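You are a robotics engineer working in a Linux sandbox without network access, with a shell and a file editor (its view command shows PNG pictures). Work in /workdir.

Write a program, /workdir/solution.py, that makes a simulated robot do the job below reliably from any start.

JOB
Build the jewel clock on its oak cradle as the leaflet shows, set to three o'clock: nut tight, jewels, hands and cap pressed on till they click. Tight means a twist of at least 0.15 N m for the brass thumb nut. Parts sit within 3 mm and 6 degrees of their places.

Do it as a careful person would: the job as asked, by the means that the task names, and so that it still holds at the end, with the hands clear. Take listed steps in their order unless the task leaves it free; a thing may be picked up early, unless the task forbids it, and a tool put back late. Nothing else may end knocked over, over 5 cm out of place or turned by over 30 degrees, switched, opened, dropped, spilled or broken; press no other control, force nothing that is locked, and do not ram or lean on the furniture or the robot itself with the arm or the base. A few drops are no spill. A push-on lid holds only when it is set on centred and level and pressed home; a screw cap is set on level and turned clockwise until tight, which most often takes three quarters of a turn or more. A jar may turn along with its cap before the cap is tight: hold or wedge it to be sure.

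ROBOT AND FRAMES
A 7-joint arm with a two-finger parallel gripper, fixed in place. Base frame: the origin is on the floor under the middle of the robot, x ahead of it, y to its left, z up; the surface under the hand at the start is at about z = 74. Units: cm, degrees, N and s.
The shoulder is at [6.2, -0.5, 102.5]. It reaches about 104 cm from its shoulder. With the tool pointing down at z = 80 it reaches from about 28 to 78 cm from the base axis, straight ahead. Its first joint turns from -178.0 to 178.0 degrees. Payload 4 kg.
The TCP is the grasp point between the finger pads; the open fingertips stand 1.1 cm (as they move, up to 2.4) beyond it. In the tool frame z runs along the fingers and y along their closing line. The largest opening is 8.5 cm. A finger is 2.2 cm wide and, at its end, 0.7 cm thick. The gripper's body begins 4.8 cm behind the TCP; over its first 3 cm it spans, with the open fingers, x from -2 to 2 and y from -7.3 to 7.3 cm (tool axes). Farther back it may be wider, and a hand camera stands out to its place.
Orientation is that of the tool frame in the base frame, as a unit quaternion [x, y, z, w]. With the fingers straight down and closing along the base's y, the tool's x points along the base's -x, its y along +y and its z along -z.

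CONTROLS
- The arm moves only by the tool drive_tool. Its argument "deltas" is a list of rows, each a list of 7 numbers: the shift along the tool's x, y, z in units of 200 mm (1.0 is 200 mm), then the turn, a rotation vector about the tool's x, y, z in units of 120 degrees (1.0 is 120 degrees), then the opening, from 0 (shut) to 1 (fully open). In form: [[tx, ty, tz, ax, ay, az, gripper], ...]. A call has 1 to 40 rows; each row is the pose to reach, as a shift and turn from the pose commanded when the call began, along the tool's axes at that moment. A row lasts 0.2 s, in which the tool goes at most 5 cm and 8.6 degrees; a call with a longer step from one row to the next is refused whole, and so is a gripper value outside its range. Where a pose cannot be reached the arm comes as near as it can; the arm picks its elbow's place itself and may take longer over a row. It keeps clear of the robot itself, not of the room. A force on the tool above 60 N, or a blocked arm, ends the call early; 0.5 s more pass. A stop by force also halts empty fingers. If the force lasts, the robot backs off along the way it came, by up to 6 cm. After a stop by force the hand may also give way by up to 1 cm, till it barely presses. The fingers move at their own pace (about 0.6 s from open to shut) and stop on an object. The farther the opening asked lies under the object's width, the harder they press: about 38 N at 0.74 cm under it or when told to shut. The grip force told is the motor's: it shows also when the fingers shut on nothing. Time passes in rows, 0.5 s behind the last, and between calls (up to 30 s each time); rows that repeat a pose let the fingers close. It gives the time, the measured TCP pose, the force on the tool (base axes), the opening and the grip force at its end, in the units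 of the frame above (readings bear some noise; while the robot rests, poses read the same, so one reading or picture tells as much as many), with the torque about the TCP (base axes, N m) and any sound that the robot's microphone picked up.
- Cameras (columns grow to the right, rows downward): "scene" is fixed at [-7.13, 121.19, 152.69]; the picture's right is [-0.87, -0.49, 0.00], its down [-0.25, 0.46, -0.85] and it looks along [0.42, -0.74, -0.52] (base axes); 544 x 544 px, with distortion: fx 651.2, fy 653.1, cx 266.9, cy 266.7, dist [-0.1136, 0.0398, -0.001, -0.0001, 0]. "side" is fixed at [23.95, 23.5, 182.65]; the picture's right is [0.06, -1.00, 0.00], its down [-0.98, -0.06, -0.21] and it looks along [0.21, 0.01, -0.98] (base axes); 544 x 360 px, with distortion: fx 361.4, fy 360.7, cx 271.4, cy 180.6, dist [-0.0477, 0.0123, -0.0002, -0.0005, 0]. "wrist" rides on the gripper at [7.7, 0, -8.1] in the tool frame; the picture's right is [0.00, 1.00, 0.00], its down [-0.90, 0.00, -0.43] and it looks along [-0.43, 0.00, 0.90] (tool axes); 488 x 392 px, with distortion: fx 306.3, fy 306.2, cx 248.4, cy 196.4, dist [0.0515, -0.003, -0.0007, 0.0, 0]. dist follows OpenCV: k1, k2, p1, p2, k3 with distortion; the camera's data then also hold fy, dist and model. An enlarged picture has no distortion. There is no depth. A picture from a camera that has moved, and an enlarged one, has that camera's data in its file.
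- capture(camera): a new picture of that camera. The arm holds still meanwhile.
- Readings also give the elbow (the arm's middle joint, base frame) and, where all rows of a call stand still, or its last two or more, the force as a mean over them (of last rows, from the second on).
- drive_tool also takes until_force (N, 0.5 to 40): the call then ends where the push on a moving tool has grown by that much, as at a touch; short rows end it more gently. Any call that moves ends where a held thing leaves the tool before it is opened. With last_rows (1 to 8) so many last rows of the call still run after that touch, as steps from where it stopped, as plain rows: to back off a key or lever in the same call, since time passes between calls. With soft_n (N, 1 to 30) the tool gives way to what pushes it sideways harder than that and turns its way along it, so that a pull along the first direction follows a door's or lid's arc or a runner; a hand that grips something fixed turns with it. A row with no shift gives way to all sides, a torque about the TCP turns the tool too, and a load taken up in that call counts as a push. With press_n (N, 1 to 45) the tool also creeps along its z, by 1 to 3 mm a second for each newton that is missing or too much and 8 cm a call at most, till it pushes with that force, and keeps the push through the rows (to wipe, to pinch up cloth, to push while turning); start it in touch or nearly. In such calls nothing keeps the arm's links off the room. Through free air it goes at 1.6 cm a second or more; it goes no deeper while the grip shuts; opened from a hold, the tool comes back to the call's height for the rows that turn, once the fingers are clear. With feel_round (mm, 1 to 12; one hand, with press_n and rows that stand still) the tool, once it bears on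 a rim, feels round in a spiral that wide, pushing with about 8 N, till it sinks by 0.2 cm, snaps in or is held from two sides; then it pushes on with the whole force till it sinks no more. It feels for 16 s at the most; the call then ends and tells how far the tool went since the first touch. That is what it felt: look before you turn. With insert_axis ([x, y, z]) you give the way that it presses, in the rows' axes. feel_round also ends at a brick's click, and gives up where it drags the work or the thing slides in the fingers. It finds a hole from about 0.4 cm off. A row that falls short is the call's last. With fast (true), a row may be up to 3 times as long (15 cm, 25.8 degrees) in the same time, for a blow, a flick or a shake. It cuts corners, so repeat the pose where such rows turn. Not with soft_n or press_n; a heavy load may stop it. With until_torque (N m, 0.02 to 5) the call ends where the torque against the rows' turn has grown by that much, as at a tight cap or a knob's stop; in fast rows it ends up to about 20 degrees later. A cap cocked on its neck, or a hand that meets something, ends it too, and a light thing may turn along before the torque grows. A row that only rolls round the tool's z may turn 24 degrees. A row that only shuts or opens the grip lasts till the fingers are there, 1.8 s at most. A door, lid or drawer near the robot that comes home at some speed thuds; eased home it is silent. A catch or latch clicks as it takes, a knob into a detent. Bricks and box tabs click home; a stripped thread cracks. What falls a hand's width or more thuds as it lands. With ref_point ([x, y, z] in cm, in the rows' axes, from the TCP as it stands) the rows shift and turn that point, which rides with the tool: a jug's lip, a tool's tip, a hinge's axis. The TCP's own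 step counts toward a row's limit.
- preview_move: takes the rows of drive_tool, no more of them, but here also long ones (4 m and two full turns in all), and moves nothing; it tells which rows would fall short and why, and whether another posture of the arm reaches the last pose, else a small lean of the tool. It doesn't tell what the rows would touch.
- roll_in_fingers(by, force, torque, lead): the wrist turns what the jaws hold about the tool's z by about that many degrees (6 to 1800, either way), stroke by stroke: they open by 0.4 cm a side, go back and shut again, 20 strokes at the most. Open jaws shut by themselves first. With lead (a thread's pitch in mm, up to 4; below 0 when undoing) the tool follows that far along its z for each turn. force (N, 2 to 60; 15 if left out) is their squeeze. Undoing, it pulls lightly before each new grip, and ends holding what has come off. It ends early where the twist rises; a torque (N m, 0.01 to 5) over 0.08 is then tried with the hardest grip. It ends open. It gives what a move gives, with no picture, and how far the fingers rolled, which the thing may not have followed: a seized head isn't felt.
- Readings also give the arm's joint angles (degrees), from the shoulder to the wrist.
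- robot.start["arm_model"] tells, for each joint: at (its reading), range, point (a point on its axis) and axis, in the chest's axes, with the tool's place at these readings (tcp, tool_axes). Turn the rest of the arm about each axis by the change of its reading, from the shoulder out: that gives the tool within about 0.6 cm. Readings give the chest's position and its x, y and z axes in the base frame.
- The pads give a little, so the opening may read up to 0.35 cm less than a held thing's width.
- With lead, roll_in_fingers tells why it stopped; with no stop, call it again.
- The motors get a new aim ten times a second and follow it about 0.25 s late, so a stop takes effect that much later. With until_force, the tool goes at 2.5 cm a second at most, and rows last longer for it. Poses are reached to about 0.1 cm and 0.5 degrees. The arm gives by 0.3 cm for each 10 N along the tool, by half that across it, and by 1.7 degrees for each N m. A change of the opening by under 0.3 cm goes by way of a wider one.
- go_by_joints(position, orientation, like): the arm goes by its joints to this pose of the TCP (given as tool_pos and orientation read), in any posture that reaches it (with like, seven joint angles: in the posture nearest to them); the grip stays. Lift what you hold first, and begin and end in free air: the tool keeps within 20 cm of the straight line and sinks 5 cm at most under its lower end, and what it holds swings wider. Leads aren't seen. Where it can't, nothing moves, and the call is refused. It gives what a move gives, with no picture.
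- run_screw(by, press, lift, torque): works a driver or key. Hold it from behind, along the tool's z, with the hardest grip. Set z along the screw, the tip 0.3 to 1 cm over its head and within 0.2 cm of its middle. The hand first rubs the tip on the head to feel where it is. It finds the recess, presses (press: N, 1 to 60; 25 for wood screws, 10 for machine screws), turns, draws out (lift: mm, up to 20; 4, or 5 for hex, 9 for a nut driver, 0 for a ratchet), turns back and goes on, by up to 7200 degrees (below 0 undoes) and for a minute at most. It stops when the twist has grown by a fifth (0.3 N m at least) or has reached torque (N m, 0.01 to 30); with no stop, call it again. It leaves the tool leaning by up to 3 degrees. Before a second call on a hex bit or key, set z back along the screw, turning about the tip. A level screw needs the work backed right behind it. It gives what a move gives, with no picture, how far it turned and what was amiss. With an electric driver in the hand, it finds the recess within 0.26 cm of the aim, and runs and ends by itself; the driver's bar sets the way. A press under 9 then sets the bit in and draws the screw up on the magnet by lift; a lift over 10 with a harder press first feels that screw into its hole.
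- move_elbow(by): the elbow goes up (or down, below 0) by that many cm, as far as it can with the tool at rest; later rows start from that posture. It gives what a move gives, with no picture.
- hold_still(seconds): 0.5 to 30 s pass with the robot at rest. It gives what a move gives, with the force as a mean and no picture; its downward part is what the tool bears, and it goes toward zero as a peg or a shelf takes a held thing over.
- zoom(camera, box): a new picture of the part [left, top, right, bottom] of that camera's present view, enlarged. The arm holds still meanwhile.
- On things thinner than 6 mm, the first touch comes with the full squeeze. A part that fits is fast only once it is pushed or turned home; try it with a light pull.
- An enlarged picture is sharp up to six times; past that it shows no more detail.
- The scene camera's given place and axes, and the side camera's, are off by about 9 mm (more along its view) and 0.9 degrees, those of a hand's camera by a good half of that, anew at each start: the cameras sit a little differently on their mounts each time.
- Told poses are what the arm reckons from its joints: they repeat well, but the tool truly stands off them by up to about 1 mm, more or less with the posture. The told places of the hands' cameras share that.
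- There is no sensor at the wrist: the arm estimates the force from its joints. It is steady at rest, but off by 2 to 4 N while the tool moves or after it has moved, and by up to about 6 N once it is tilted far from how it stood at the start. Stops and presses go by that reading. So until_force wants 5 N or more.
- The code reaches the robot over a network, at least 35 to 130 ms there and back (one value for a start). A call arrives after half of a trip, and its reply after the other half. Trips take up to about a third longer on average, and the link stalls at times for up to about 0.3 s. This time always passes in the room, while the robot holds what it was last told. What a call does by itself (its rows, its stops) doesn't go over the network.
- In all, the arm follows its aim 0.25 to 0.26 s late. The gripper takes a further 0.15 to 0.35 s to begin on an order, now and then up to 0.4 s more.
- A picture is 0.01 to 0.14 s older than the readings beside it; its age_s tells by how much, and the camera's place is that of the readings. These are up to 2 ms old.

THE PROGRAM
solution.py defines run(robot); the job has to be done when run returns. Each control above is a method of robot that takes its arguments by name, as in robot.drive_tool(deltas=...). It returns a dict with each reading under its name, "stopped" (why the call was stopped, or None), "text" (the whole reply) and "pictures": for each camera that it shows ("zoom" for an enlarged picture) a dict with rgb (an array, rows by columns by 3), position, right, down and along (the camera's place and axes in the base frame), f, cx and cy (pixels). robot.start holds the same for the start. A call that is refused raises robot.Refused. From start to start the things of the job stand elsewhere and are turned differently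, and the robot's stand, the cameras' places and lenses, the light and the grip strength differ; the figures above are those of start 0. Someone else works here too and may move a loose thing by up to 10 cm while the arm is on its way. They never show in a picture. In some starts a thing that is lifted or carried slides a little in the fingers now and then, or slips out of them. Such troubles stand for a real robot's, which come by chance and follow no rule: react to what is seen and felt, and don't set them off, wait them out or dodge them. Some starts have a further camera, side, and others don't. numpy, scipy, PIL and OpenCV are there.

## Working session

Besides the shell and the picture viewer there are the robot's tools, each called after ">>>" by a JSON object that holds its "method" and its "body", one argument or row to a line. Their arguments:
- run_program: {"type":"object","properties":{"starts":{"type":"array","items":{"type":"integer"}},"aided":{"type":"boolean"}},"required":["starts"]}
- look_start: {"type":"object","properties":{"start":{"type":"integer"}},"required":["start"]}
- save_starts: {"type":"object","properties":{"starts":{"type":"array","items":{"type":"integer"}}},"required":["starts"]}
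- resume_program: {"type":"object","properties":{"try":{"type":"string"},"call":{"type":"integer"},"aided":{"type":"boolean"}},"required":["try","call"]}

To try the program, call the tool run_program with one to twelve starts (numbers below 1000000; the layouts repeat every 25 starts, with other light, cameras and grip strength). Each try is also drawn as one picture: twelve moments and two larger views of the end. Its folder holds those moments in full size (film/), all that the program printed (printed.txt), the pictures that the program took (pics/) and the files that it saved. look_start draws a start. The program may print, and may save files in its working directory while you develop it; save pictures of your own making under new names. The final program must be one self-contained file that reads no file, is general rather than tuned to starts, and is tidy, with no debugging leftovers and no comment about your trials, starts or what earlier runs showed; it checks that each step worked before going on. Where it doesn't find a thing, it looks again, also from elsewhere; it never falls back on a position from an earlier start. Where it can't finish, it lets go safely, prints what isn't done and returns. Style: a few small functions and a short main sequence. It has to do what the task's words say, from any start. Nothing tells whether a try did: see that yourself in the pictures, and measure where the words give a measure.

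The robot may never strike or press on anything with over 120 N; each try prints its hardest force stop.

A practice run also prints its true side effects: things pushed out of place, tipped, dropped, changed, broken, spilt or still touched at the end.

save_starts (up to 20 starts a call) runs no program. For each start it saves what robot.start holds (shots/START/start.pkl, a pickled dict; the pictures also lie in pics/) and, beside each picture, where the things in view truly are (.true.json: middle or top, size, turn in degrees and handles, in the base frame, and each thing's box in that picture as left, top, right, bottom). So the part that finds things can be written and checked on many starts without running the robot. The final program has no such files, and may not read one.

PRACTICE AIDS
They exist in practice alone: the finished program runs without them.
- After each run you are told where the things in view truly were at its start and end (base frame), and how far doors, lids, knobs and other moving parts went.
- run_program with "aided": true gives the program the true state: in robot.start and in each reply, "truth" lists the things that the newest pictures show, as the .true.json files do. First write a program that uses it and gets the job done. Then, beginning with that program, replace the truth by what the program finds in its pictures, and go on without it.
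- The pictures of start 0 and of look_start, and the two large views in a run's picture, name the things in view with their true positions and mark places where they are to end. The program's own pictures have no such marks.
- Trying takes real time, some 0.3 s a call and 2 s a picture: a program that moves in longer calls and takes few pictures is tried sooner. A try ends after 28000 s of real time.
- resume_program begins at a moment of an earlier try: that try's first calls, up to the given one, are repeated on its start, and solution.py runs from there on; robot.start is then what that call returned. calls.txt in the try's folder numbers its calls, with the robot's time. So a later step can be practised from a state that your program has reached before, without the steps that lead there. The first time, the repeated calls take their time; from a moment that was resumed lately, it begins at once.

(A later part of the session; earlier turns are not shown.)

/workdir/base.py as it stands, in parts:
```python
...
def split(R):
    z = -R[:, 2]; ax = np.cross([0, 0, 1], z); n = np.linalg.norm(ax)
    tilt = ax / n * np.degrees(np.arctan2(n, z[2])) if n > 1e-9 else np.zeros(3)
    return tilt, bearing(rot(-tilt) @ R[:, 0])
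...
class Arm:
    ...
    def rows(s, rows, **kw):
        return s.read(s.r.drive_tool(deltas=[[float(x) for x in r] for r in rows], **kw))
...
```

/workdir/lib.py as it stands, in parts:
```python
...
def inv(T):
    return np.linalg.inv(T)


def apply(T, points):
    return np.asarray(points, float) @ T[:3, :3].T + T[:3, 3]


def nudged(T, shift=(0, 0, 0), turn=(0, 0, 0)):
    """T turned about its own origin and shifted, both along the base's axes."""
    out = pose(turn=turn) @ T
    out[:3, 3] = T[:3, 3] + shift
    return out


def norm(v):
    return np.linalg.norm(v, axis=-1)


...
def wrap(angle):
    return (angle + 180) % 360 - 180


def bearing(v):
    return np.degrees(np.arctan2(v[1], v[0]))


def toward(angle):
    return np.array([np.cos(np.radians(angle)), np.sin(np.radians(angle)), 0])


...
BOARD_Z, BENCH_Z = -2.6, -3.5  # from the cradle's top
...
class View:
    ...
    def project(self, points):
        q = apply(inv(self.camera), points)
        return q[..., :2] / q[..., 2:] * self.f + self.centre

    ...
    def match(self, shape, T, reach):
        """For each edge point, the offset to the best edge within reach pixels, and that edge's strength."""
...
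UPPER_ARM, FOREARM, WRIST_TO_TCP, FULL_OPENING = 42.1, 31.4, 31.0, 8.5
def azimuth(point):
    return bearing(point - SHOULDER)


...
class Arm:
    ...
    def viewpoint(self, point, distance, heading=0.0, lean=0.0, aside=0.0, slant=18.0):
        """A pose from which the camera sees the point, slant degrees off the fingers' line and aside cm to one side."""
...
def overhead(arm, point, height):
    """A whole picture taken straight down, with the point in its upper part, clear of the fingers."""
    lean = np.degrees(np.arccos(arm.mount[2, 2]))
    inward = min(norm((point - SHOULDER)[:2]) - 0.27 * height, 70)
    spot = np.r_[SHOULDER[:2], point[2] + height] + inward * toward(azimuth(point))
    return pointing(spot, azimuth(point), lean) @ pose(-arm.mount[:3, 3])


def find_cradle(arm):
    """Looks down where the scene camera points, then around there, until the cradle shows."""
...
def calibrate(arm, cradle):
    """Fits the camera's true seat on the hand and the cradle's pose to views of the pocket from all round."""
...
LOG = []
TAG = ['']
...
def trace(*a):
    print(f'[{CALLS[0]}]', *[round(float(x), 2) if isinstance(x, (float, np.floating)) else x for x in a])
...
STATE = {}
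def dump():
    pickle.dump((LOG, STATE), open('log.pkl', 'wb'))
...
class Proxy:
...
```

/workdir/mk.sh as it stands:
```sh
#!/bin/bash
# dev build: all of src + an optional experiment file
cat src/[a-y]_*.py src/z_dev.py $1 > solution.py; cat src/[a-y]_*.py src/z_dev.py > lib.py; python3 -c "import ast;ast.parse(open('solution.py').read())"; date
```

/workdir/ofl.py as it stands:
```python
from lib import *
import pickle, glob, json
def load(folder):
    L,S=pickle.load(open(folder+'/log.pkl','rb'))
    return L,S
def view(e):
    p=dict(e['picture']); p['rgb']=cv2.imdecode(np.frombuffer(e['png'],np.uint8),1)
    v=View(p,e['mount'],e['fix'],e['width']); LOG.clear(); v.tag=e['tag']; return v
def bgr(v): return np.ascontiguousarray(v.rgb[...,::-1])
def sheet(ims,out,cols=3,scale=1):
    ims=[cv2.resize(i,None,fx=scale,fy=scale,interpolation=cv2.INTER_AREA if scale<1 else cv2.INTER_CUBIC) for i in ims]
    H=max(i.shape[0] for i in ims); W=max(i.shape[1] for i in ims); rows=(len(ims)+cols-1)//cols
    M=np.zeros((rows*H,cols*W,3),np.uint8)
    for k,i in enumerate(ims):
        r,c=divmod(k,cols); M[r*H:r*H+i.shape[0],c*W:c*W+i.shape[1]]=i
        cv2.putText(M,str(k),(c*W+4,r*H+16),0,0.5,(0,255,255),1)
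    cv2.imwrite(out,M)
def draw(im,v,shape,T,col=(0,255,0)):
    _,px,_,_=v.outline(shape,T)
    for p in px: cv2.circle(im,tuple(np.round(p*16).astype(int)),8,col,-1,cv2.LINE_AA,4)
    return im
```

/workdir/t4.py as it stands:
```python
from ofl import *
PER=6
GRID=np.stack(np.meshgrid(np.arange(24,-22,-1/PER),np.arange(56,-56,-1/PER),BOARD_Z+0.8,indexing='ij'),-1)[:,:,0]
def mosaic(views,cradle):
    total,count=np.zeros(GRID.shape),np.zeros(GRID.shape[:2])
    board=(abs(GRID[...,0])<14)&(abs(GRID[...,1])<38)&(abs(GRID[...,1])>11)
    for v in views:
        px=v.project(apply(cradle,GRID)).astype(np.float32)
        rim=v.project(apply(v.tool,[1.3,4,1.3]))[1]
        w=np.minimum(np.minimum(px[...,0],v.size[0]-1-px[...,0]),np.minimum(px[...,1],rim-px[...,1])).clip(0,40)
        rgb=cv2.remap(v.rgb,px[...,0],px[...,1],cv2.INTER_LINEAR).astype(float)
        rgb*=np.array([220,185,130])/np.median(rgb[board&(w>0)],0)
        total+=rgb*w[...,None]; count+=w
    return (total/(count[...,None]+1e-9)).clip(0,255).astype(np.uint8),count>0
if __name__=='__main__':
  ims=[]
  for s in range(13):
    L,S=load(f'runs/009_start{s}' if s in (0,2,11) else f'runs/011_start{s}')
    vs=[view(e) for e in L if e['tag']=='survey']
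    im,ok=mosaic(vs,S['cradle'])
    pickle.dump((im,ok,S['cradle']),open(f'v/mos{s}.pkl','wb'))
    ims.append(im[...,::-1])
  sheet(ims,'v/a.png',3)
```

View /workdir/v/a.png

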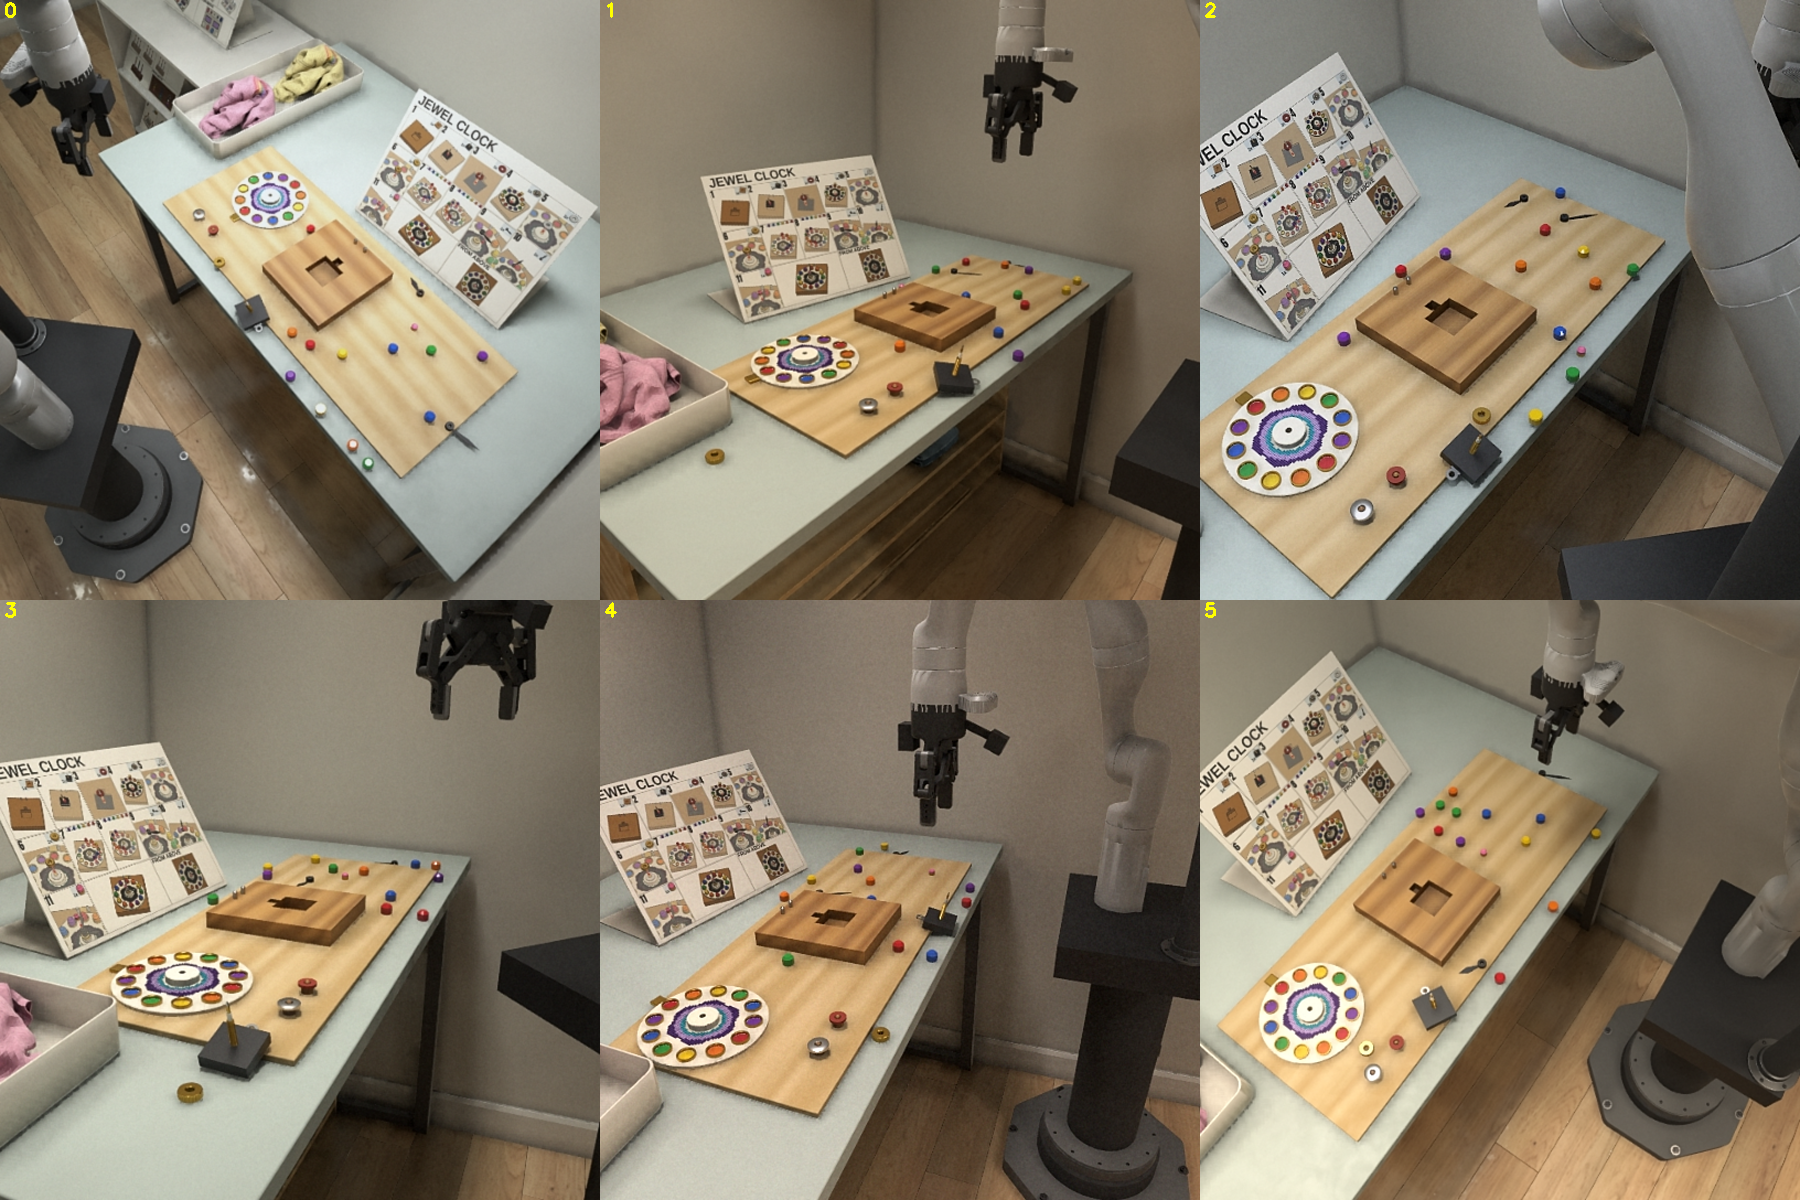

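```bash
cd /workdir && cat > t5.py <<'EOF'
from ofl import *
from t4 import GRID,PER
def peaks(score,radius,floor):
    size=int(2*radius*PER)|1
    ys,xs=np.nonzero((score==cv2.dilate(score,np.ones((size,size))))&(score>floor))
    return sorted(zip(ys,xs),key=lambda p:-score[p])
def standing_out(lab,radius):
    inner=cv2.GaussianBlur(lab,(0,0),0.45*radius*PER); outer=cv2.GaussianBlur(lab,(0,0),0.25*radius*PER)
    ring=[np.roll(outer,np.round(toward(a)[:2]*1.9*radius*PER).astype(int),(0,1)) for a in range(0,360,30)]
    return np.sort(norm(inner-np.array(ring)),0)[2]
ims=[];rows=[]
for s in range(13):
    im,ok,cradle=pickle.load(open(f'v/mos{s}.pkl','rb'))
    lab=cv2.cvtColor(im.astype(np.float32)/255,cv2.COLOR_RGB2Lab)
    x,y=GRID[...,0],GRID[...,1]
    zone=ok&(x>-20.5)&(x<np.where((abs(y)<25),20.5,23))&((y<42)|(x<0))&~((x>-9.5)&(x<11.5)&(abs(y)<9.5))
    lilac=cv2.GaussianBlur((np.minimum(lab[...,1],-lab[...,2])>5).astype(np.float32),(0,0),4*PER)*zone
    f=peaks(lilac,9,0.1)
    out=im[...,::-1].copy()
    fc=GRID[f[0]]; cv2.circle(out,f[0][::-1],9*PER,(0,255,0))
    zone&=norm(GRID-fc)>9.5
    big=standing_out(lab,2.6)*zone
    m=peaks(big,4,5)
    mc=GRID[m[0]]; cv2.circle(out,m[0][::-1],4*PER,(0,255,0))
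    print(s,'face',[round(float(lilac[p]),2) for p in f],'mov',[round(float(big[p])) for p in m[:4]])
    zone&=norm(GRID-mc)>3.8
    sm=standing_out(lab,0.95)*zone
    T=[(t['name'],apply(inv(cradle),t['centre'])) for t in json.load(open(f'shots/{s}/pics/000_scene.true.json'))['things']]
    for p in peaks(sm,1.2,7):
        d=norm(GRID-GRID[p]); px=lab[d<1.0]; ch=norm(px[:,1:]); top=px[ch>=np.percentile(ch,60)].mean(0)
        t=min(T,key=lambda t:norm((t[1]-GRID[p])[:2])); name=t[0] if norm((t[1]-GRID[p])[:2])<1.2 else '?'
        rows.append((name,s,GRID[p][:2],sm[p],lab[d<0.8].mean(0),top,bearing(top[1:]),lab[d<0.3].mean(0)[0]-lab[(d>0.55)&(d<0.9)].mean(0)[0]))
        cv2.circle(out,p[::-1],9,(0,0,255) if name=='?' else (255,255,255)); 
        if name=='?': cv2.putText(out,str(int(sm[p])),(p[1]+9,p[0]),0,0.35,(0,0,0))
    ims.append(out)
sheet(ims,'v/a.png',3)
pickle.dump(rows,open('v/rows.pkl','wb'))
for n in sorted(set(r[0] for r in rows)):
    R=[r for r in rows if r[0]==n]
    F=np.array([[r[3],*r[4],*r[5],r[6],r[7]] for r in R])
    print(n,len(R)); print('  min',F.min(0).round()); print('  med',np.median(F,0).round()); print('  max',F.max(0).round())
EOF
python3 t5.py
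```

```text
0 face [0.22] mov [42, 32, 32, 30]
1 face [0.2] mov [33, 31, 29, 28]
2 face [0.17] mov [37, 34, 34, 33]
3 face [0.2] mov [39, 39, 29, 29]
4 face [0.22] mov [49, 33, 33, 28]
5 face [0.22] mov [40, 33, 32, 28]
6 face [0.23] mov [41, 41, 29, 26]
7 face [0.21] mov [34, 33, 28, 28]
8 face [0.22] mov [40, 33, 31, 25]
9 face [0.21] mov [33, 32, 30, 29]
10 face [0.23] mov [36, 32, 30, 28]
11 face [0.2] mov [42, 34, 34, 29]
12 face [0.22] mov [34, 25, 24, 23]
? 1547
  min [  7.  22. -11. -37.  19. -28. -40. -76. -30.]
  med [13. 64.  1. 20. 70.  5. 30. 81. -1.]
  max [ 80.  90.  44.  59.  88.  49.  62. 128.  33.]
black clock movement 4
  min [  9.  31.   1.  13.  33.   2.  17.  81. -20.]
  med [11. 39.  2. 14. 39.  2. 18. 83. -7.]
  max [15. 42.  3. 16. 41.  3. 21. 85.  4.]
blue jewel 26
  min [ 28.  32.   3. -47.  33.   5. -51. -78.  -3.]
  med [ 68.  43.  12. -40.  42.  13. -43. -73.   6.]
  max [ 80.  84.  16.  -7.  56.  17. -17. -68.  39.]
brass thumb nut 10
  min [  8.  58.  -6.  19.  62. -11.  27.  79. -47.]
  med [ 21.  71.  -1.  40.  79.  -3.  49.  94. -13.]
  max [ 30.  76.   6.  46.  93.   6.  54. 102.   4.]
green jewel 26
  min [ 38.  47. -50.  32.  49. -52.  33. 137.   2.]
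  med [ 45.  56. -41.  36.  58. -44.  37. 140.   6.]
  max [ 52.  67. -36.  42.  68. -38.  44. 141.  19.]
orange jewel 26
  min [ 19.  51.  12.  25.  54.  16.  29.  54. -14.]
  med [40. 60. 38. 55. 61. 39. 57. 56.  7.]
  max [56. 83. 42. 63. 83. 43. 66. 62. 13.]
purple jewel 13
  min [ 25.  32.   5. -36.  33.  13. -39. -43. -19.]
  med [ 69.  39.  37. -31.  40.  40. -35. -42.   3.]
  max [ 80.  54.  43.   0.  48.  46.  -3. -13.  24.]
red jewel 26
  min [22. 40. 15.  8. 41. 31. 18. 27. -7.]
  med [50. 45. 52. 33. 45. 55. 35. 33.  6.]
  max [56. 78. 60. 39. 65. 64. 42. 37. 41.]
red rubber ring 13
  min [31. 41. 26. 24. 42. 32. 25. 37. -2.]
  med [33. 44. 28. 26. 45. 34. 26. 38.  1.]
  max [35. 46. 30. 28. 47. 36. 28. 39.  2.]
silver washer 13
  min [ 15.  74.  -2.   5.  52.   2.  13.  75. -24.]
  med [21. 82.  1.  9. 62.  3. 15. 80. 11.]
  max [26. 88.  4. 16. 69.  5. 19. 83. 25.]
yellow jewel 26
  min [13. 70. -6. 31. 73. -6. 50. 88.  3.]
  med [42. 79.  1. 72. 80.  1. 74. 89.  9.]
  max [61. 89.  3. 80. 88.  3. 82. 95. 18.]
```

View /workdir/v/a.png

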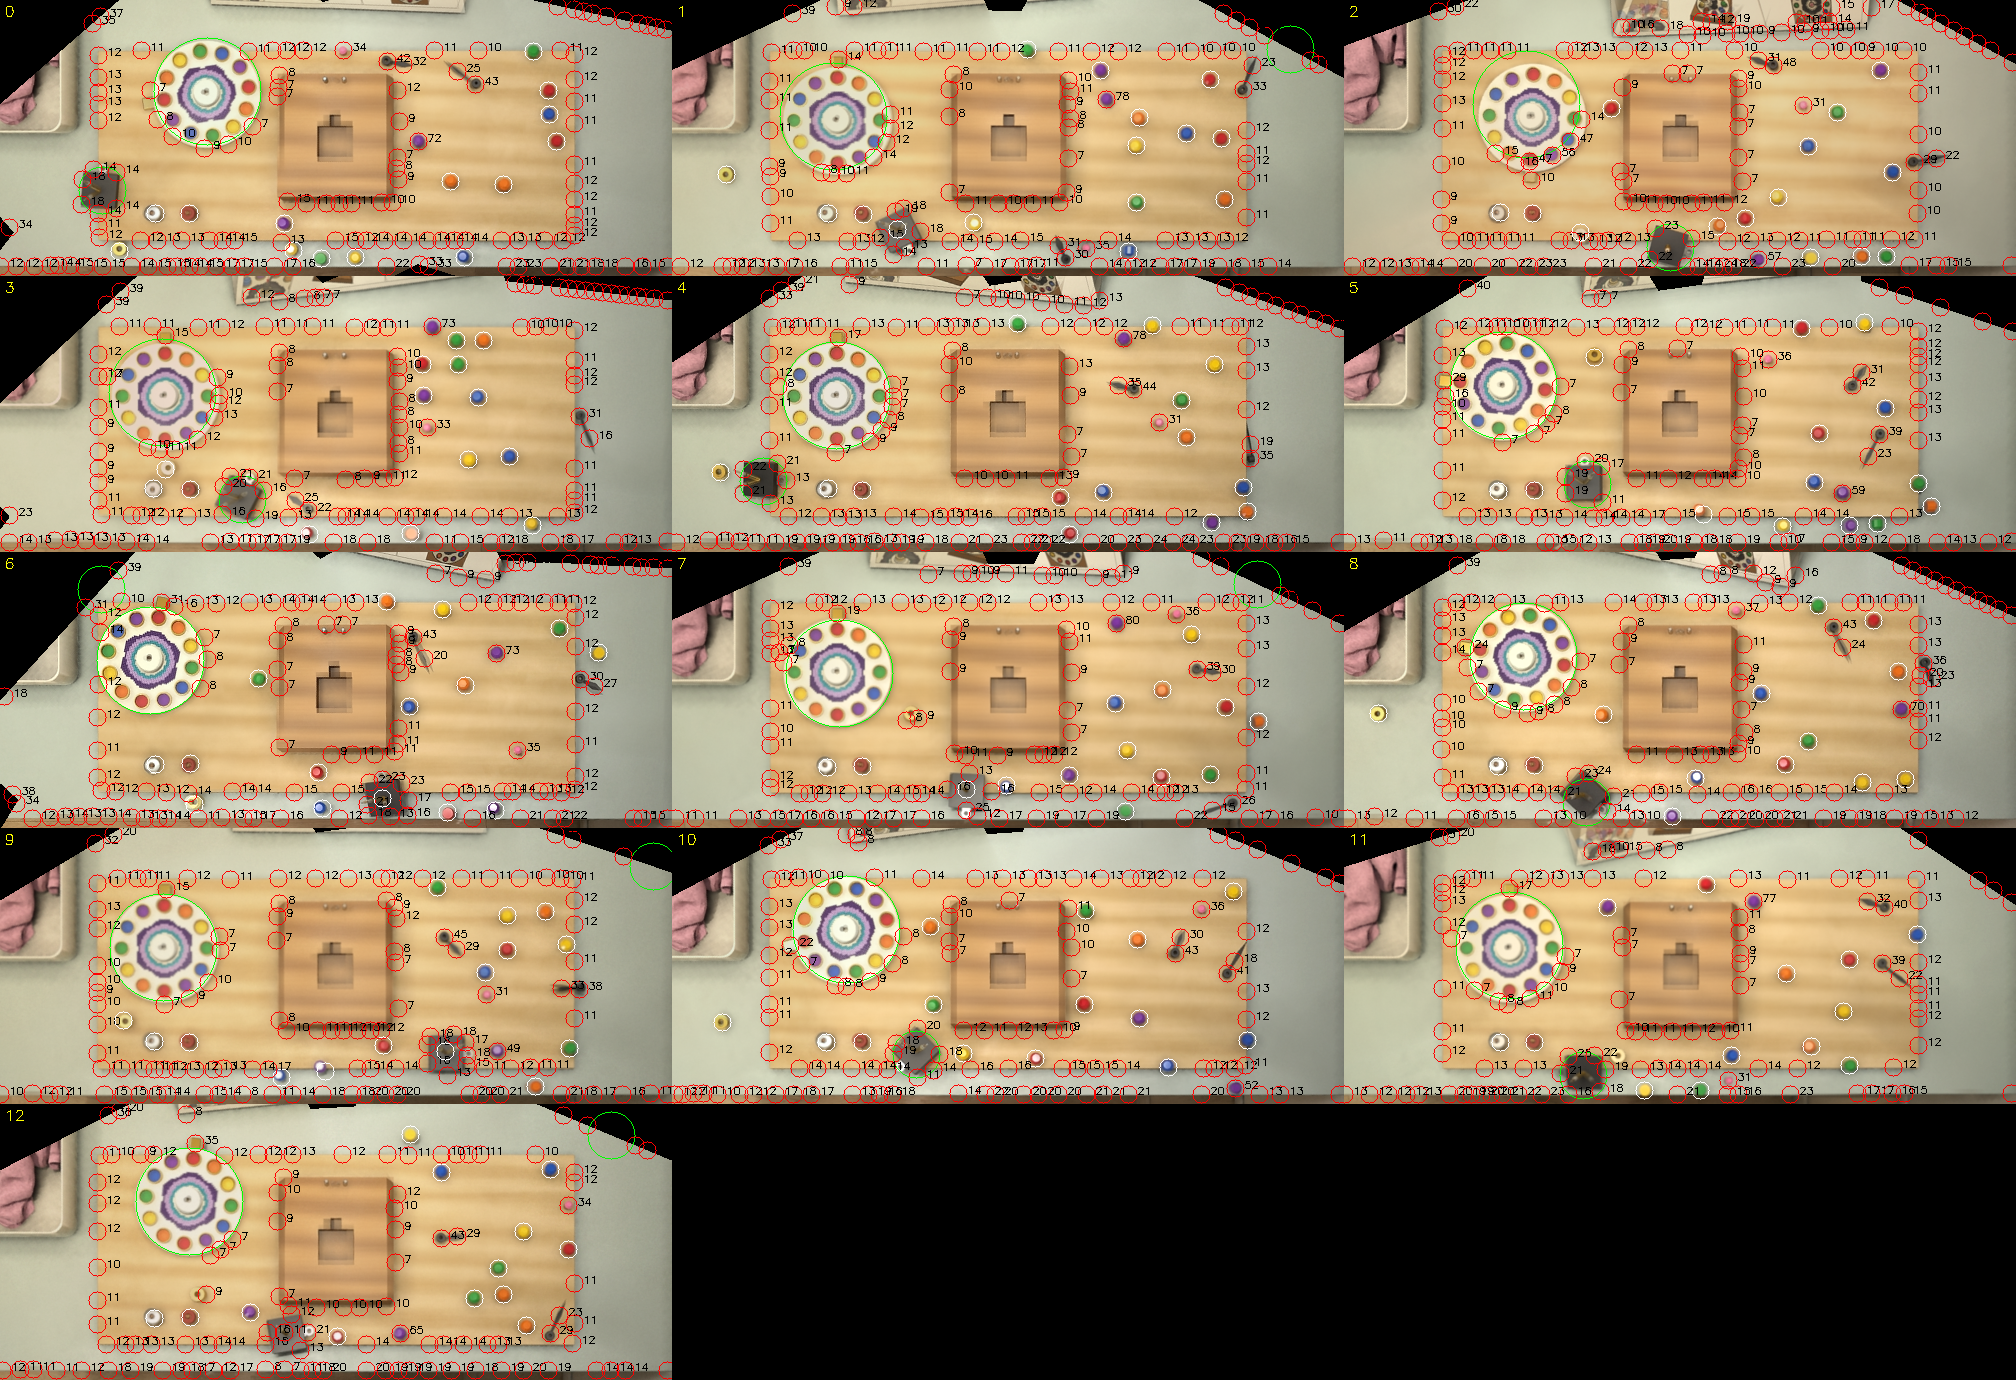

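```bash
cd /workdir && cat > t5.py <<'EOF'
from ofl import *
PER=6
GRID=np.stack(np.meshgrid(np.arange(23,-22,-1/PER),np.arange(57,-57,-1/PER),BOARD_Z+0.7,indexing='ij'),-1)[:,:,0]
def peaks(score,radius,floor):
    size=int(2*radius*PER)|1
    ys,xs=np.nonzero((score==cv2.dilate(score,np.ones((size,size))))&(score>floor))
    return sorted(zip(ys,xs),key=lambda p:-score[p])
def stands_out(f,radius,around):
    outer=cv2.GaussianBlur(f,(0,0),0.1*around*PER)
    ring=[np.roll(outer,np.round(toward(a)[:2]*around*PER).astype(int),(0,1)) for a in range(0,360,30)]
    return cv2.GaussianBlur(f,(0,0),0.45*radius*PER)-np.sort(ring,0)[-3]
def tint(lab,hue,spread=12):
    return norm(lab[...,1:])*np.exp(-0.5*(wrap(np.degrees(np.arctan2(lab[...,2],lab[...,1]))-hue)/spread)**2)
def maps(v,cradle):
    px=v.project(apply(cradle,GRID)).astype(np.float32)
    rim=v.project(apply(v.tool,[1.3,4,1.3]))[1]
    seen=(px>8).all(-1)&(px<(v.size[0]-8,rim-8)).all(-1)
    rgb=cv2.remap(v.rgb,px[...,0],px[...,1],cv2.INTER_LINEAR,borderMode=cv2.BORDER_REPLICATE).astype(np.float32)
    board=(abs(GRID[...,0])<14)&(abs(GRID[...,1])<38)&(abs(GRID[...,1])>11)
    rgb*=np.array([0.86,0.725,0.51])/np.median(rgb[board&seen],0)
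    lab=cv2.cvtColor(rgb.clip(0,1),cv2.COLOR_RGB2Lab); L=lab[...,0]; C=norm(lab[...,1:])
    M={n+' jewel':stands_out(tint(lab,h),1,1.9) for n,h in dict(red=33,orange=56,yellow=89,green=140,blue=-73,purple=-42).items()}
    M['cap']=stands_out(tint(lab,5,15),0.7,1.5)
    M['red rubber ring']=stands_out(50*np.exp(-0.5*(norm((lab-np.float32([46,33,26]))*np.float32([.5,1,1]))/12)**2),1.2,2.1)
    M['silver washer']=stands_out(L-2*C,1.2,2.2)
    M['brass thumb nut']=np.minimum(stands_out(-L,0.3,0.85),cv2.GaussianBlur(tint(lab,92,20),(0,0),0.7*PER)-12)
    M['hand']=stands_out(-L-C,0.7,1.6)
    M['black clock movement']=stands_out(-L-C,2.6,5)
    M['cream clock face']=stands_out(tint(lab,-40,25),8,11)
    x,y=GRID[...,0],GRID[...,1]
    zone=seen&(x>-20.5)&(x<np.where((abs(y)<25),20.5,23))&((y<42)|(x<0))&~((x>-9.5)&(x<11.5)&(abs(y)<9.5))
    return {k:m*zone for k,m in M.items()}
res={}
for s in range(13):
    L,S=load(f'runs/009_start{s}' if s in (0,2,11) else f'runs/011_start{s}'); cradle=S['cradle']
    MM=[maps(view(e),cradle) for e in L if e['tag']=='survey']
    M={k:np.max([m[k] for m in MM],0) for k in MM[0]}
    T=[(t['name'],apply(inv(cradle),t['centre'])) for t in json.load(open(f'shots/{s}/pics/000_scene.true.json'))['things']]
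    fc=[t for t in T if 'face' in t[0]][0][1]
    for k,m in M.items():
        if k not in ('cream clock face','black clock movement','red rubber ring'): m=m*(norm(GRID-fc)>9.3)
        out=[]
        for p in peaks(m,1.6 if k!='cream clock face' else 6,0)[:5 if k=='hand' else 3]:
            t=min(T,key=lambda t:norm((t[1]-GRID[p])[:2])); d=norm((t[1]-GRID[p])[:2])
            out.append(f"{m[p]:.0f}"+(f"*{d:.1f}" if t[0]==k and d<3 else ':'+t[0].split()[0][:3]+t[0].split()[-1][0] if d<2 else f'({GRID[p][0]:.0f},{GRID[p][1]:.0f})'))
        res.setdefault(k,[]).append(' '.join(out))
for k,v in res.items(): print(k,' | '.join(v))
EOF
time python3 t5.py
```

```text
red jewel 60*0.4 58*0.3 30:redr | 59*0.4 58*0.2 28:redr | 65*0.3 62*0.2 29:redr | 64*0.2 31:redr 19*0.8 | 56*0.2 52*0.2 29:redr | 63*0.2 62*0.3 30:redr | 46*0.7 35*0.2 29:redr | 58*0.2 58*0.2 29:redr | 62*0.2 60*0.3 31:redr | 61*0.4 57*0.3 28:redr | 62*0.5 56*0.4 30:redr | 66*0.3 60*0.4 27:redr | 58*0.3 28:redr 17*0.4
orange jewel 64*0.2 63*0.2 16:redr | 65*0.2 60*0.3 17:redr | 61*0.4 39*0.1 17:redr | 64*0.1 62*0.1 19:redr | 64*0.4 56*0.4 15:redr | 64*0.3 56*0.2 16:redr | 68*0.2 63*0.2 14:redr | 65*0.4 56*0.2 16:redr | 65*0.2 61*0.1 16:redr | 61*0.2 59*0.4 17:redr | 68*0.3 62*0.5 17:redr | 65*0.3 62*0.2 17:redr | 60*0.3 59*0.3 17:redr
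yellow jewel 45*0.2 22*0.7 17:bran | 45*0.3 28:bran 23(14,29) | 54*0.1 32*0.2 12(15,-14) | 47*0.2 37*0.0 17(14,29) | 48*0.5 46*0.3 37:bran | 51*0.4 46*0.3 20(7,40) | 66*0.2 48*0.4 25:bran | 46*0.2 46*0.3 19(14,29) | 45*0.3 43*0.1 24:bran | 44*0.2 39*0.3 20(14,29) | 45*0.4 43*0.3 35:bran | 53*0.2 43*0.6 24(14,29) | 57*0.2 45*0.4 31(18,24)
green jewel 52*0.3 43*0.1 3(12,14) | 55*0.3 52*0.3 1(-17,-11) | 54*0.5 49*0.2 1(17,8) | 55*0.3 54*0.3 1(-19,-34) | 58*0.6 53*0.4 1(-19,-32) | 46*0.1 44*0.1 1(17,25) | 55*0.1 50*0.3 2(-1,26) | 52*0.2 48*0.2 1(-20,9) | 52*0.4 51*0.4 1(-19,-30) | 54*0.4 47*0.2 1(22,-35) | 56*0.4 55*0.4 1:silw | 49*0.2 47*0.5 1(-20,16) | 51*0.3 51*0.2 1(-19,-31)
blue jewel 42*0.2 29*0.1 2(1,-13) | 43*0.3 37*0.2 2:purj | 43*0.3 40*0.4 1(-19,-13) | 47*0.2 45*0.2 2:purj | 45*0.4 40*0.5 2:purj | 44*0.2 44*0.2 2:purj | 49*0.4 33*0.2 2(7,-27) | 46*0.3 13*0.6 2(13,-18) | 47*0.3 13*0.4 2:purj | 44*0.4 14*0.6 1(-13,-27) | 44*0.2 42*0.2 2(-19,-38) | 41*0.2 40*0.3 1(12,-12) | 45*0.3 43*0.3 1(-14,-11)
purple jewel 51(1,-13) 41*0.3 2:bluj | 50*0.4 50(8,-16) 2:bluj | 44(-19,-13) 42*0.3 4(12,29) | 51*0.2 50(16,-16) 2:bluj | 50(14,-19) 45*0.2 2:bluj | 46(-12,-27) 46*0.3 2:bluj | 46(7,-27) 20*0.5 3:bluj | 51(13,-18) 47*0.2 3:bluj | 45(-2,-37) 36*0.1 4:bluj | 44(-13,-27) 12*0.5 2:bluj | 48*0.4 43(-19,-38) 3:bluj | 49(12,-12) 48*0.2 2:bluj | 48*0.3 46(-14,-11) 2:bluj
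cap 34(16,-1) 12:redj 12:redj | 36(-17,-13) 13:redj 12:redj | 35(7,-21) 15:redj 13:redj | 38(-1,-15) 14:redj 7:redj | 37(-0,-25) 16:redj 15:redj | 39(10,-14) 14:redj 13:redj | 38(-9,-30) 16:redj 15:redj | 38(14,-28) 13:redj 12:redj | 38(14,-9) 13:redj 12:redj | 35(-4,-25) 14:redj 12:redj | 38(11,-32) 16:redj 15:redj | 35(-18,-8) 14:redj 14:redj | 36(7,-39) 12:redj 7:redj
red rubber ring 35*0.3 26(7,29) 18(10,15) | 36*0.1 31(-3,29) 22(11,29) | 35*0.1 33(-3,25) 24(12,25) | 35*0.2 29(-3,29) 21(11,29) | 34*0.2 33(-3,29) 25(11,29) | 35*0.2 27(5,23) 23(6,37) | 33*0.2 27(-1,33) 20(13,30) | 36*0.3 31(-3,29) 25(11,29) | 35*0.3 25(5,20) 23(8,34) | 36*0.4 31(-3,29) 28:redj | 35*0.3 25(5,34) 23(9,20) | 36*0.3 32(-3,29) 28(11,29) | 36*0.4 30(1,26) 21(15,24)
silver washer 48*0.1 34(7,13) 33(12,14) | 37*0.2 37(-4,26) 33(-4,30) | 39(13,22) 37(13,27) 31*0.3 | 40(-4,27) 39*0.2 37(-4,31) | 46*0.3 37(-4,26) 35(-4,31) | 45*0.2 39(3,22) 36(7,21) | 49*0.3 35(-2,35) 33(-2,30) | 47*0.2 38:bluj 37(-4,26) | 52*0.2 40:bluj 37(7,18) | 44*0.2 38:bluj 36(-4,27) | 53*0.3 35(3,19) 32(11,19) | 41*0.5 33(-4,26) 29(-4,31) | 46*0.1 38(-1,23) 36(-0,27)
brass thumb nut 20*0.1 16(14,-18) 15(13,-12) | 24*0.2 20:yelj 14:yelj | 19:yelj 16(14,-11) 13(-6,25) | 32*0.1 20:yelj 15(-12,8) | 25*0.5 22:yelj 14(6,-16) | 31*0.1 19:yelj 19:yelj | 25*0.6 23:yelj 15(4,-16) | 31*0.1 21:yelj 20:yelj | 23*0.5 14(6,-28) 14:yelj | 26*0.4 15:yelj 14(3,-21) | 24*0.3 22:yelj 19:yelj | 32*0.2 18:yelj 14(12,-30) | 27*0.3 18:yelj 16:yelj
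hand 77(10,-23) 71(14,-8) 61(13,-11) 56(12,-20) 46(-0,-14) | 57:purj 53(7,-17) 47(-19,-9) 42:bluj 41(-17,-8) | 77(13,-15) 59(14,-13) 44:bluj 43(-3,-39) 39(-3,-43) | 53:purj 52:bluj 52(-13,7) 48(0,-41) 42:redr | 80(5,-21) 73(6,-18) 50(-7,-40) 39(13,-20) 39:silw | 74(6,-28) 69(-2,-33) 63(8,-30) 47(-6,-31) 46:silw | 75(9,-13) 61(6,-14) 56:bluj 42(1,-43) 39(3,-41) | 72(5,-31) 55(11,-19) 53(4,-34) 50:bluj 38:purj | 73(12,-25) 56(8,-27) 49:bluj 41(5,-40) 37:silw | 79(6,-18) 61(4,-20) 55(-3,-37) 52(-3,-40) 46:bluj | 76(3,-28) 69(-0,-36) 67(6,-28) 41:grej 37(2,-38) | 69(1,-34) 64(12,-31) 61(11,-34) 53(11,-13) 44(-1,-37) | 80(2,-17) 64(2,-20) 59:bluj 53(-14,-36) 42(-11,-37)
black clock movement 49*1.2 27(10,-23) 23:bluj | 41*0.7 29(-20,-9) 24(8,-10) | 47*0.2 31(-20,-13) 26(-20,19) | 52*1.1 28(8,-10) 27(-1,-10) | 56*0.4 29(5,-20) 26:redj | 62*1.1 29(5,-28) 26(8,-10) | 50*1.5 28(-1,-10) 24(-6,-10) | 31*1.3 26(4,-32) 23(-20,-21) | 47*0.1 26(8,-10) 23:silw | 44*1.0 28(5,-18) 20(8,-10) | 40*1.1 30(3,-28) 26(8,-10) | 53*1.6 25(-20,2) 23(9,10) | 34*1.9 28(2,-18) 23(8,-10)
cream clock face 6*1.6 2(1,-13) 2:purj | 7*2.1 3(10,-16) 2:bluj | 7(7,24) 2(-20,-13) 2:purj | 6(8,31) 5(14,-16) 2:purj | 6*0.5 5:purj 2(14,-19) | 6*2.5 3(-14,-27) 1:bluj | 6*1.1 2(-20,1) 2(7,-27) | 8*1.9 2(13,-18) 2:purj | 7(4,31) 2:purj 2(-2,-37) | 6(-1,26) 2(-13,-27) 1(-13,2) | 9*2.4 2(-20,-38) 2:purj | 6*2.5 2(12,-12) 2:purj | 6*1.2 2:purj 2(-14,-11)
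real	0m25.264s
user	0m24.664s
sys	0m0.817s
```

```bash
cd /workdir && cat > src/f_survey.py <<'EOF'


# ---------------------------------------------------------------- the survey: where each kind of part may lie

PER_CM = 6
PLAN = np.stack(np.meshgrid(np.arange(-22, 24, 1 / PER_CM), np.arange(-57, 57, 1 / PER_CM), BOARD_Z + 0.7, indexing="ij"), -1)[:, :, 0]
ON_BOARD = (abs(PLAN[..., 0]) < 14) & (abs(abs(PLAN[..., 1]) - 25) < 13)
WOOD = np.array([0.86, 0.725, 0.51])
HUES = {"red": 33, "orange": 56, "yellow": 89, "green": 140, "blue": -73, "purple": -42}


def blurred(image, cm):
    return cv2.GaussianBlur(image, (0, 0), cm * PER_CM)


def all_round(image, radius):
    """For each spot, the values at twelve places round it, in rising order."""
    image = blurred(image, 0.1 * radius)
    return np.sort([np.roll(image, np.round(toward(a)[:2] * radius * PER_CM).astype(int), (0, 1)) for a in range(0, 360, 30)], 0)


def stands_out(image, radius, around):
    return blurred(image, 0.45 * radius) - all_round(image, around)[-3]


def tint(lab, hue, spread=12):
    return norm(lab[..., 1:]) * np.exp(-0.5 * (wrap(np.degrees(np.arctan2(lab[..., 2], lab[..., 1])) - hue) / spread) ** 2)


def likenesses(lab):
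    """For each kind of part, how much each spot of a plan view looks like it; 1 is a good match."""
    light, colour = lab[..., 0], norm(lab[..., 1:])
    rubber = np.exp(-(norm((lab - np.float32([46, 33, 26])) * np.float32([0.5, 1, 1])) / 17) ** 2)
    return {**{name: stands_out(tint(lab, hue), 1, 1.9) / 45 for name, hue in HUES.items()},
            "cap": stands_out(tint(lab, 5, 15), 0.7, 1.5) / 35,
            "ring": stands_out(rubber, 1.2, 2.1) / 0.7,
            "washer": stands_out(light - 2 * colour, 1.2, 2.2) / 45,
            "nut": np.minimum(stands_out(-light, 0.3, 0.85), blurred(tint(lab, 92, 20), 0.7) - 12) / 25,
            "hand": np.minimum(stands_out(-light, 0.7, 1.6), stands_out(-light - 2 * colour, 0.7, 1.6)) / 35,
            "movement": stands_out(-light - colour, 2.6, 5) / 45,
            "face": all_round(tint(lab, -40, 25), 4.6)[3] / 18}


def plan_view(view, cradle):
    """The picture laid flat on the bench in the cradle's frame, white-balanced on the board, and where it holds."""
    pixels = view.project(apply(cradle, PLAN)).astype(np.float32)
    finger_row = view.project(apply(view.tool, [1.3, 4, 1.3]))[1]
    seen = (pixels > 8).all(-1) & (pixels < (view.size[0] - 8, finger_row - 8)).all(-1)
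    rgb = cv2.remap(view.rgb, pixels[..., 0], pixels[..., 1], cv2.INTER_LINEAR, borderMode=cv2.BORDER_REPLICATE).astype(np.float32)
    rgb *= WOOD / np.median(rgb[ON_BOARD & seen], 0)
    return cv2.cvtColor(rgb.clip(0, 1), cv2.COLOR_RGB2Lab), seen


class Survey:
    """Maps of the likeness to each kind of part over the bench."""

    def __init__(self, arm, cradle):
        self.arm, self.cradle, self.maps, self.rounds = arm, cradle, {}, 0
        x, y = PLAN[..., 0], PLAN[..., 1]
        self.open = (x > -20.5) & ((x < 20.5) | (abs(y) > 25)) & ((y < 42) | (x < 0)) & ((abs(x - 1) > 10.5) | (abs(y) > 9.5))

    def look(self, spots):
        self.arm.opening = FULL_OPENING
        self.arm.move(nudged(self.arm.at, max(0, self.cradle[2, 3] + 15 - self.arm.at[2, 3]) * Z))
        fresh, covered = {}, False
        for spot in spots:
            self.arm.move(overhead(self.arm, spot, 42))
            lab, seen = plan_view(self.arm.picture(), self.cradle)
            covered = covered | seen
            for kind, likeness in likenesses(lab).items():
                fresh[kind] = np.maximum(fresh.get(kind, 0), likeness * seen * self.open)
        self.maps = {kind: np.where(covered, fresh[kind], self.maps.get(kind, 0)) for kind in fresh}

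    def look_everywhere(self):
        """Each round looks from other places, so that glare and shadows move."""
        shift = 6 * toward(130 * self.rounds) * (self.rounds > 0)
        self.rounds += 1
        self.look([apply(self.cradle, shift + (x, y, BOARD_Z)) for x, y in [(8, 0), (8, 32), (-11, 32), (-11, 0), (-11, -32), (8, -32)]])

    def forget(self, point, radius, kinds=None):
        near = norm((apply(self.cradle, PLAN) - point)[..., :2]) < radius
        for kind in kinds or self.maps:
            self.maps[kind][near] = 0

    def spots(self, kind, least):
        """The likely places of a kind of part, best first."""
        likeness = self.maps[kind]
        peak = (likeness == cv2.dilate(likeness, np.ones((3 * PER_CM + 1,) * 2))) & (likeness > least)
        return apply(self.cradle, PLAN[peak][np.argsort(-likeness[peak])])
EOF
cat > x1.py <<'EOF'
def stereo(arm, point, half, distance=22):
    views = []
    for aside in (-distance/4, distance/4):
        arm.move(arm.viewpoint(point, distance, aside=aside))
        views.append(arm.picture(point, half))
    return views
def run(robot):
    t=time.time()
    try:
        arm=Arm(Proxy(robot))
        TAG[0]='find'; cradle=find_cradle(arm)
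        TAG[0]='calib'; cradle=calibrate(arm,cradle)
        STATE['cradle']=cradle; STATE['spots']=[]
        TAG[0]='survey'; sv=Survey(arm,cradle); sv.look_everywhere()
        todo=[]
        for kind,n,half,dist,up,r in [('face',1,12.5,32,0,10),('movement',1,7,26,2,4),('ring',1,3.2,22,.5,2),('washer',1,3.2,22,.5,2),*[(h,2,3.2,22,0,1.8) for h in HUES],('nut',1,3.2,22,-.3,2),('cap',1,3.2,22,0,2),('hand',2,7,22,-.3,5.5)]:
            for k in range(n):
                p=sv.spots(kind,0.05)[0]; sv.forget(p,r,[kind] if kind=='hand' else None); todo.append((kind,p,half,dist,up))
        todo.sort(key=lambda t:azimuth(t[1]))
        for kind,p,half,dist,up in todo:
            TAG[0]=kind; STATE['spots'].append((kind,p,len(LOG))); stereo(arm,p+up*Z,half,dist)
        trace(arm.reply['clock'],time.time()-t,arm.reply['joint angles'])
    except Exception: traceback.print_exc()
    dump()
EOF
./mk.sh x1.py
cat > t5.py <<'EOF'
from ofl import *
class A:
    opening=0; at=np.eye(4)
    def move(s,*a): pass
    def picture(s): return next(s.it)
    mount=None
import lib
lib.overhead=lambda *a:None
for s in range(13):
    L,S=load(f'runs/009_start{s}' if s in (0,2,11) else f'runs/011_start{s}'); cradle=S['cradle']
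    a=A(); a.it=iter([view(e) for e in L if e['tag']=='survey']); sv=Survey(a,cradle); sv.look_everywhere()
    out=[]
    for k in ('face','hand'):
        P=apply(inv(cradle),sv.spots(k,0.1)[:6]); out.append([ (int(p[0]),int(p[1]),round(float(sv.maps[k][tuple(np.round((p[:2]-PLAN[0,0,:2])*6).astype(int))]),2)) for p in P])
        if k=='face': 
            sv.forget(sv.spots(k,0.1)[0],10); sv.forget(sv.spots('movement',0.1)[0],4)
    print(s,*out)
EOF
python3 t5.py
```

```text
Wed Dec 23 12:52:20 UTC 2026
0 [(8, 21, 0.61)] [(9, -23, 1.41), (13, -8, 1.36), (12, -20, 1.09), (0, -14, 1.08), (13, -11, 1.06), (-12, 29, 0.88)]
1 [(5, 28, 0.77)] [(-18, -9, 1.18), (11, -16, 1.05), (9, -39, 1.01), (6, -16, 1.01), (-16, -8, 0.98), (-12, 28, 0.84)]
2 [(5, 24, 0.69)] [(13, -15, 1.49), (13, -12, 1.21), (0, -20, 1.06), (-2, -38, 1.06), (-2, -43, 0.97), (4, -26, 0.74)]
3 [(4, 28, 0.51)] [(0, -40, 1.18), (3, -15, 1.13), (3, -23, 0.93), (-6, -29, 0.85), (14, -16, 0.85), (-12, 7, 0.85)]
4 [(4, 28, 0.65)] [(5, -20, 1.49), (5, -18, 1.34), (-6, -40, 1.26), (13, -19, 1.02), (-12, 29, 0.99), (-12, -16, 0.88)]
5 [(5, 30, 0.81)] [(5, -28, 1.43), (-2, -33, 1.21), (8, -29, 1.16), (-12, 29, 1.1), (-10, -22, 0.93), (1, -34, 0.84)]
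6 [(6, 31, 0.79)] [(9, -12, 1.41), (6, -14, 1.14), (1, -43, 1.11), (3, -40, 0.91), (-2, -12, 0.89), (21, -27, 0.82)]
7 [(5, 28, 0.75)] [(4, -31, 1.36), (11, -18, 1.04), (-1, -18, 1.03), (4, -34, 0.88), (-13, -10, 0.87), (-17, -37, 0.84)]
8 [(6, 26, 0.63)] [(11, -25, 1.29), (5, -40, 1.02), (8, -26, 1.0), (0, -13, 0.96), (3, -41, 0.88), (-11, -18, 0.83)]
9 [(4, 28, 0.57)] [(5, -17, 1.48), (-2, -40, 1.28), (-2, -37, 1.09), (3, -19, 1.09), (0, -24, 1.02), (3, -28, 0.85)]
10 [(7, 27, 0.91)] [(3, -27, 1.38), (0, -36, 1.26), (5, -28, 1.23), (9, -13, 0.92), (-16, -27, 0.81), (-8, -22, 0.79)]
11 [(4, 28, 0.72)] [(1, -33, 1.2), (11, -31, 1.13), (11, -12, 1.07), (11, -34, 1.07), (10, 12, 0.94), (14, -5, 0.83)]
12 [(8, 24, 0.6)] [(1, -17, 1.51), (1, -19, 1.18), (12, -18, 1.07), (-11, 13, 0.96), (-14, -35, 0.96), (-3, -26, 0.78)]
```

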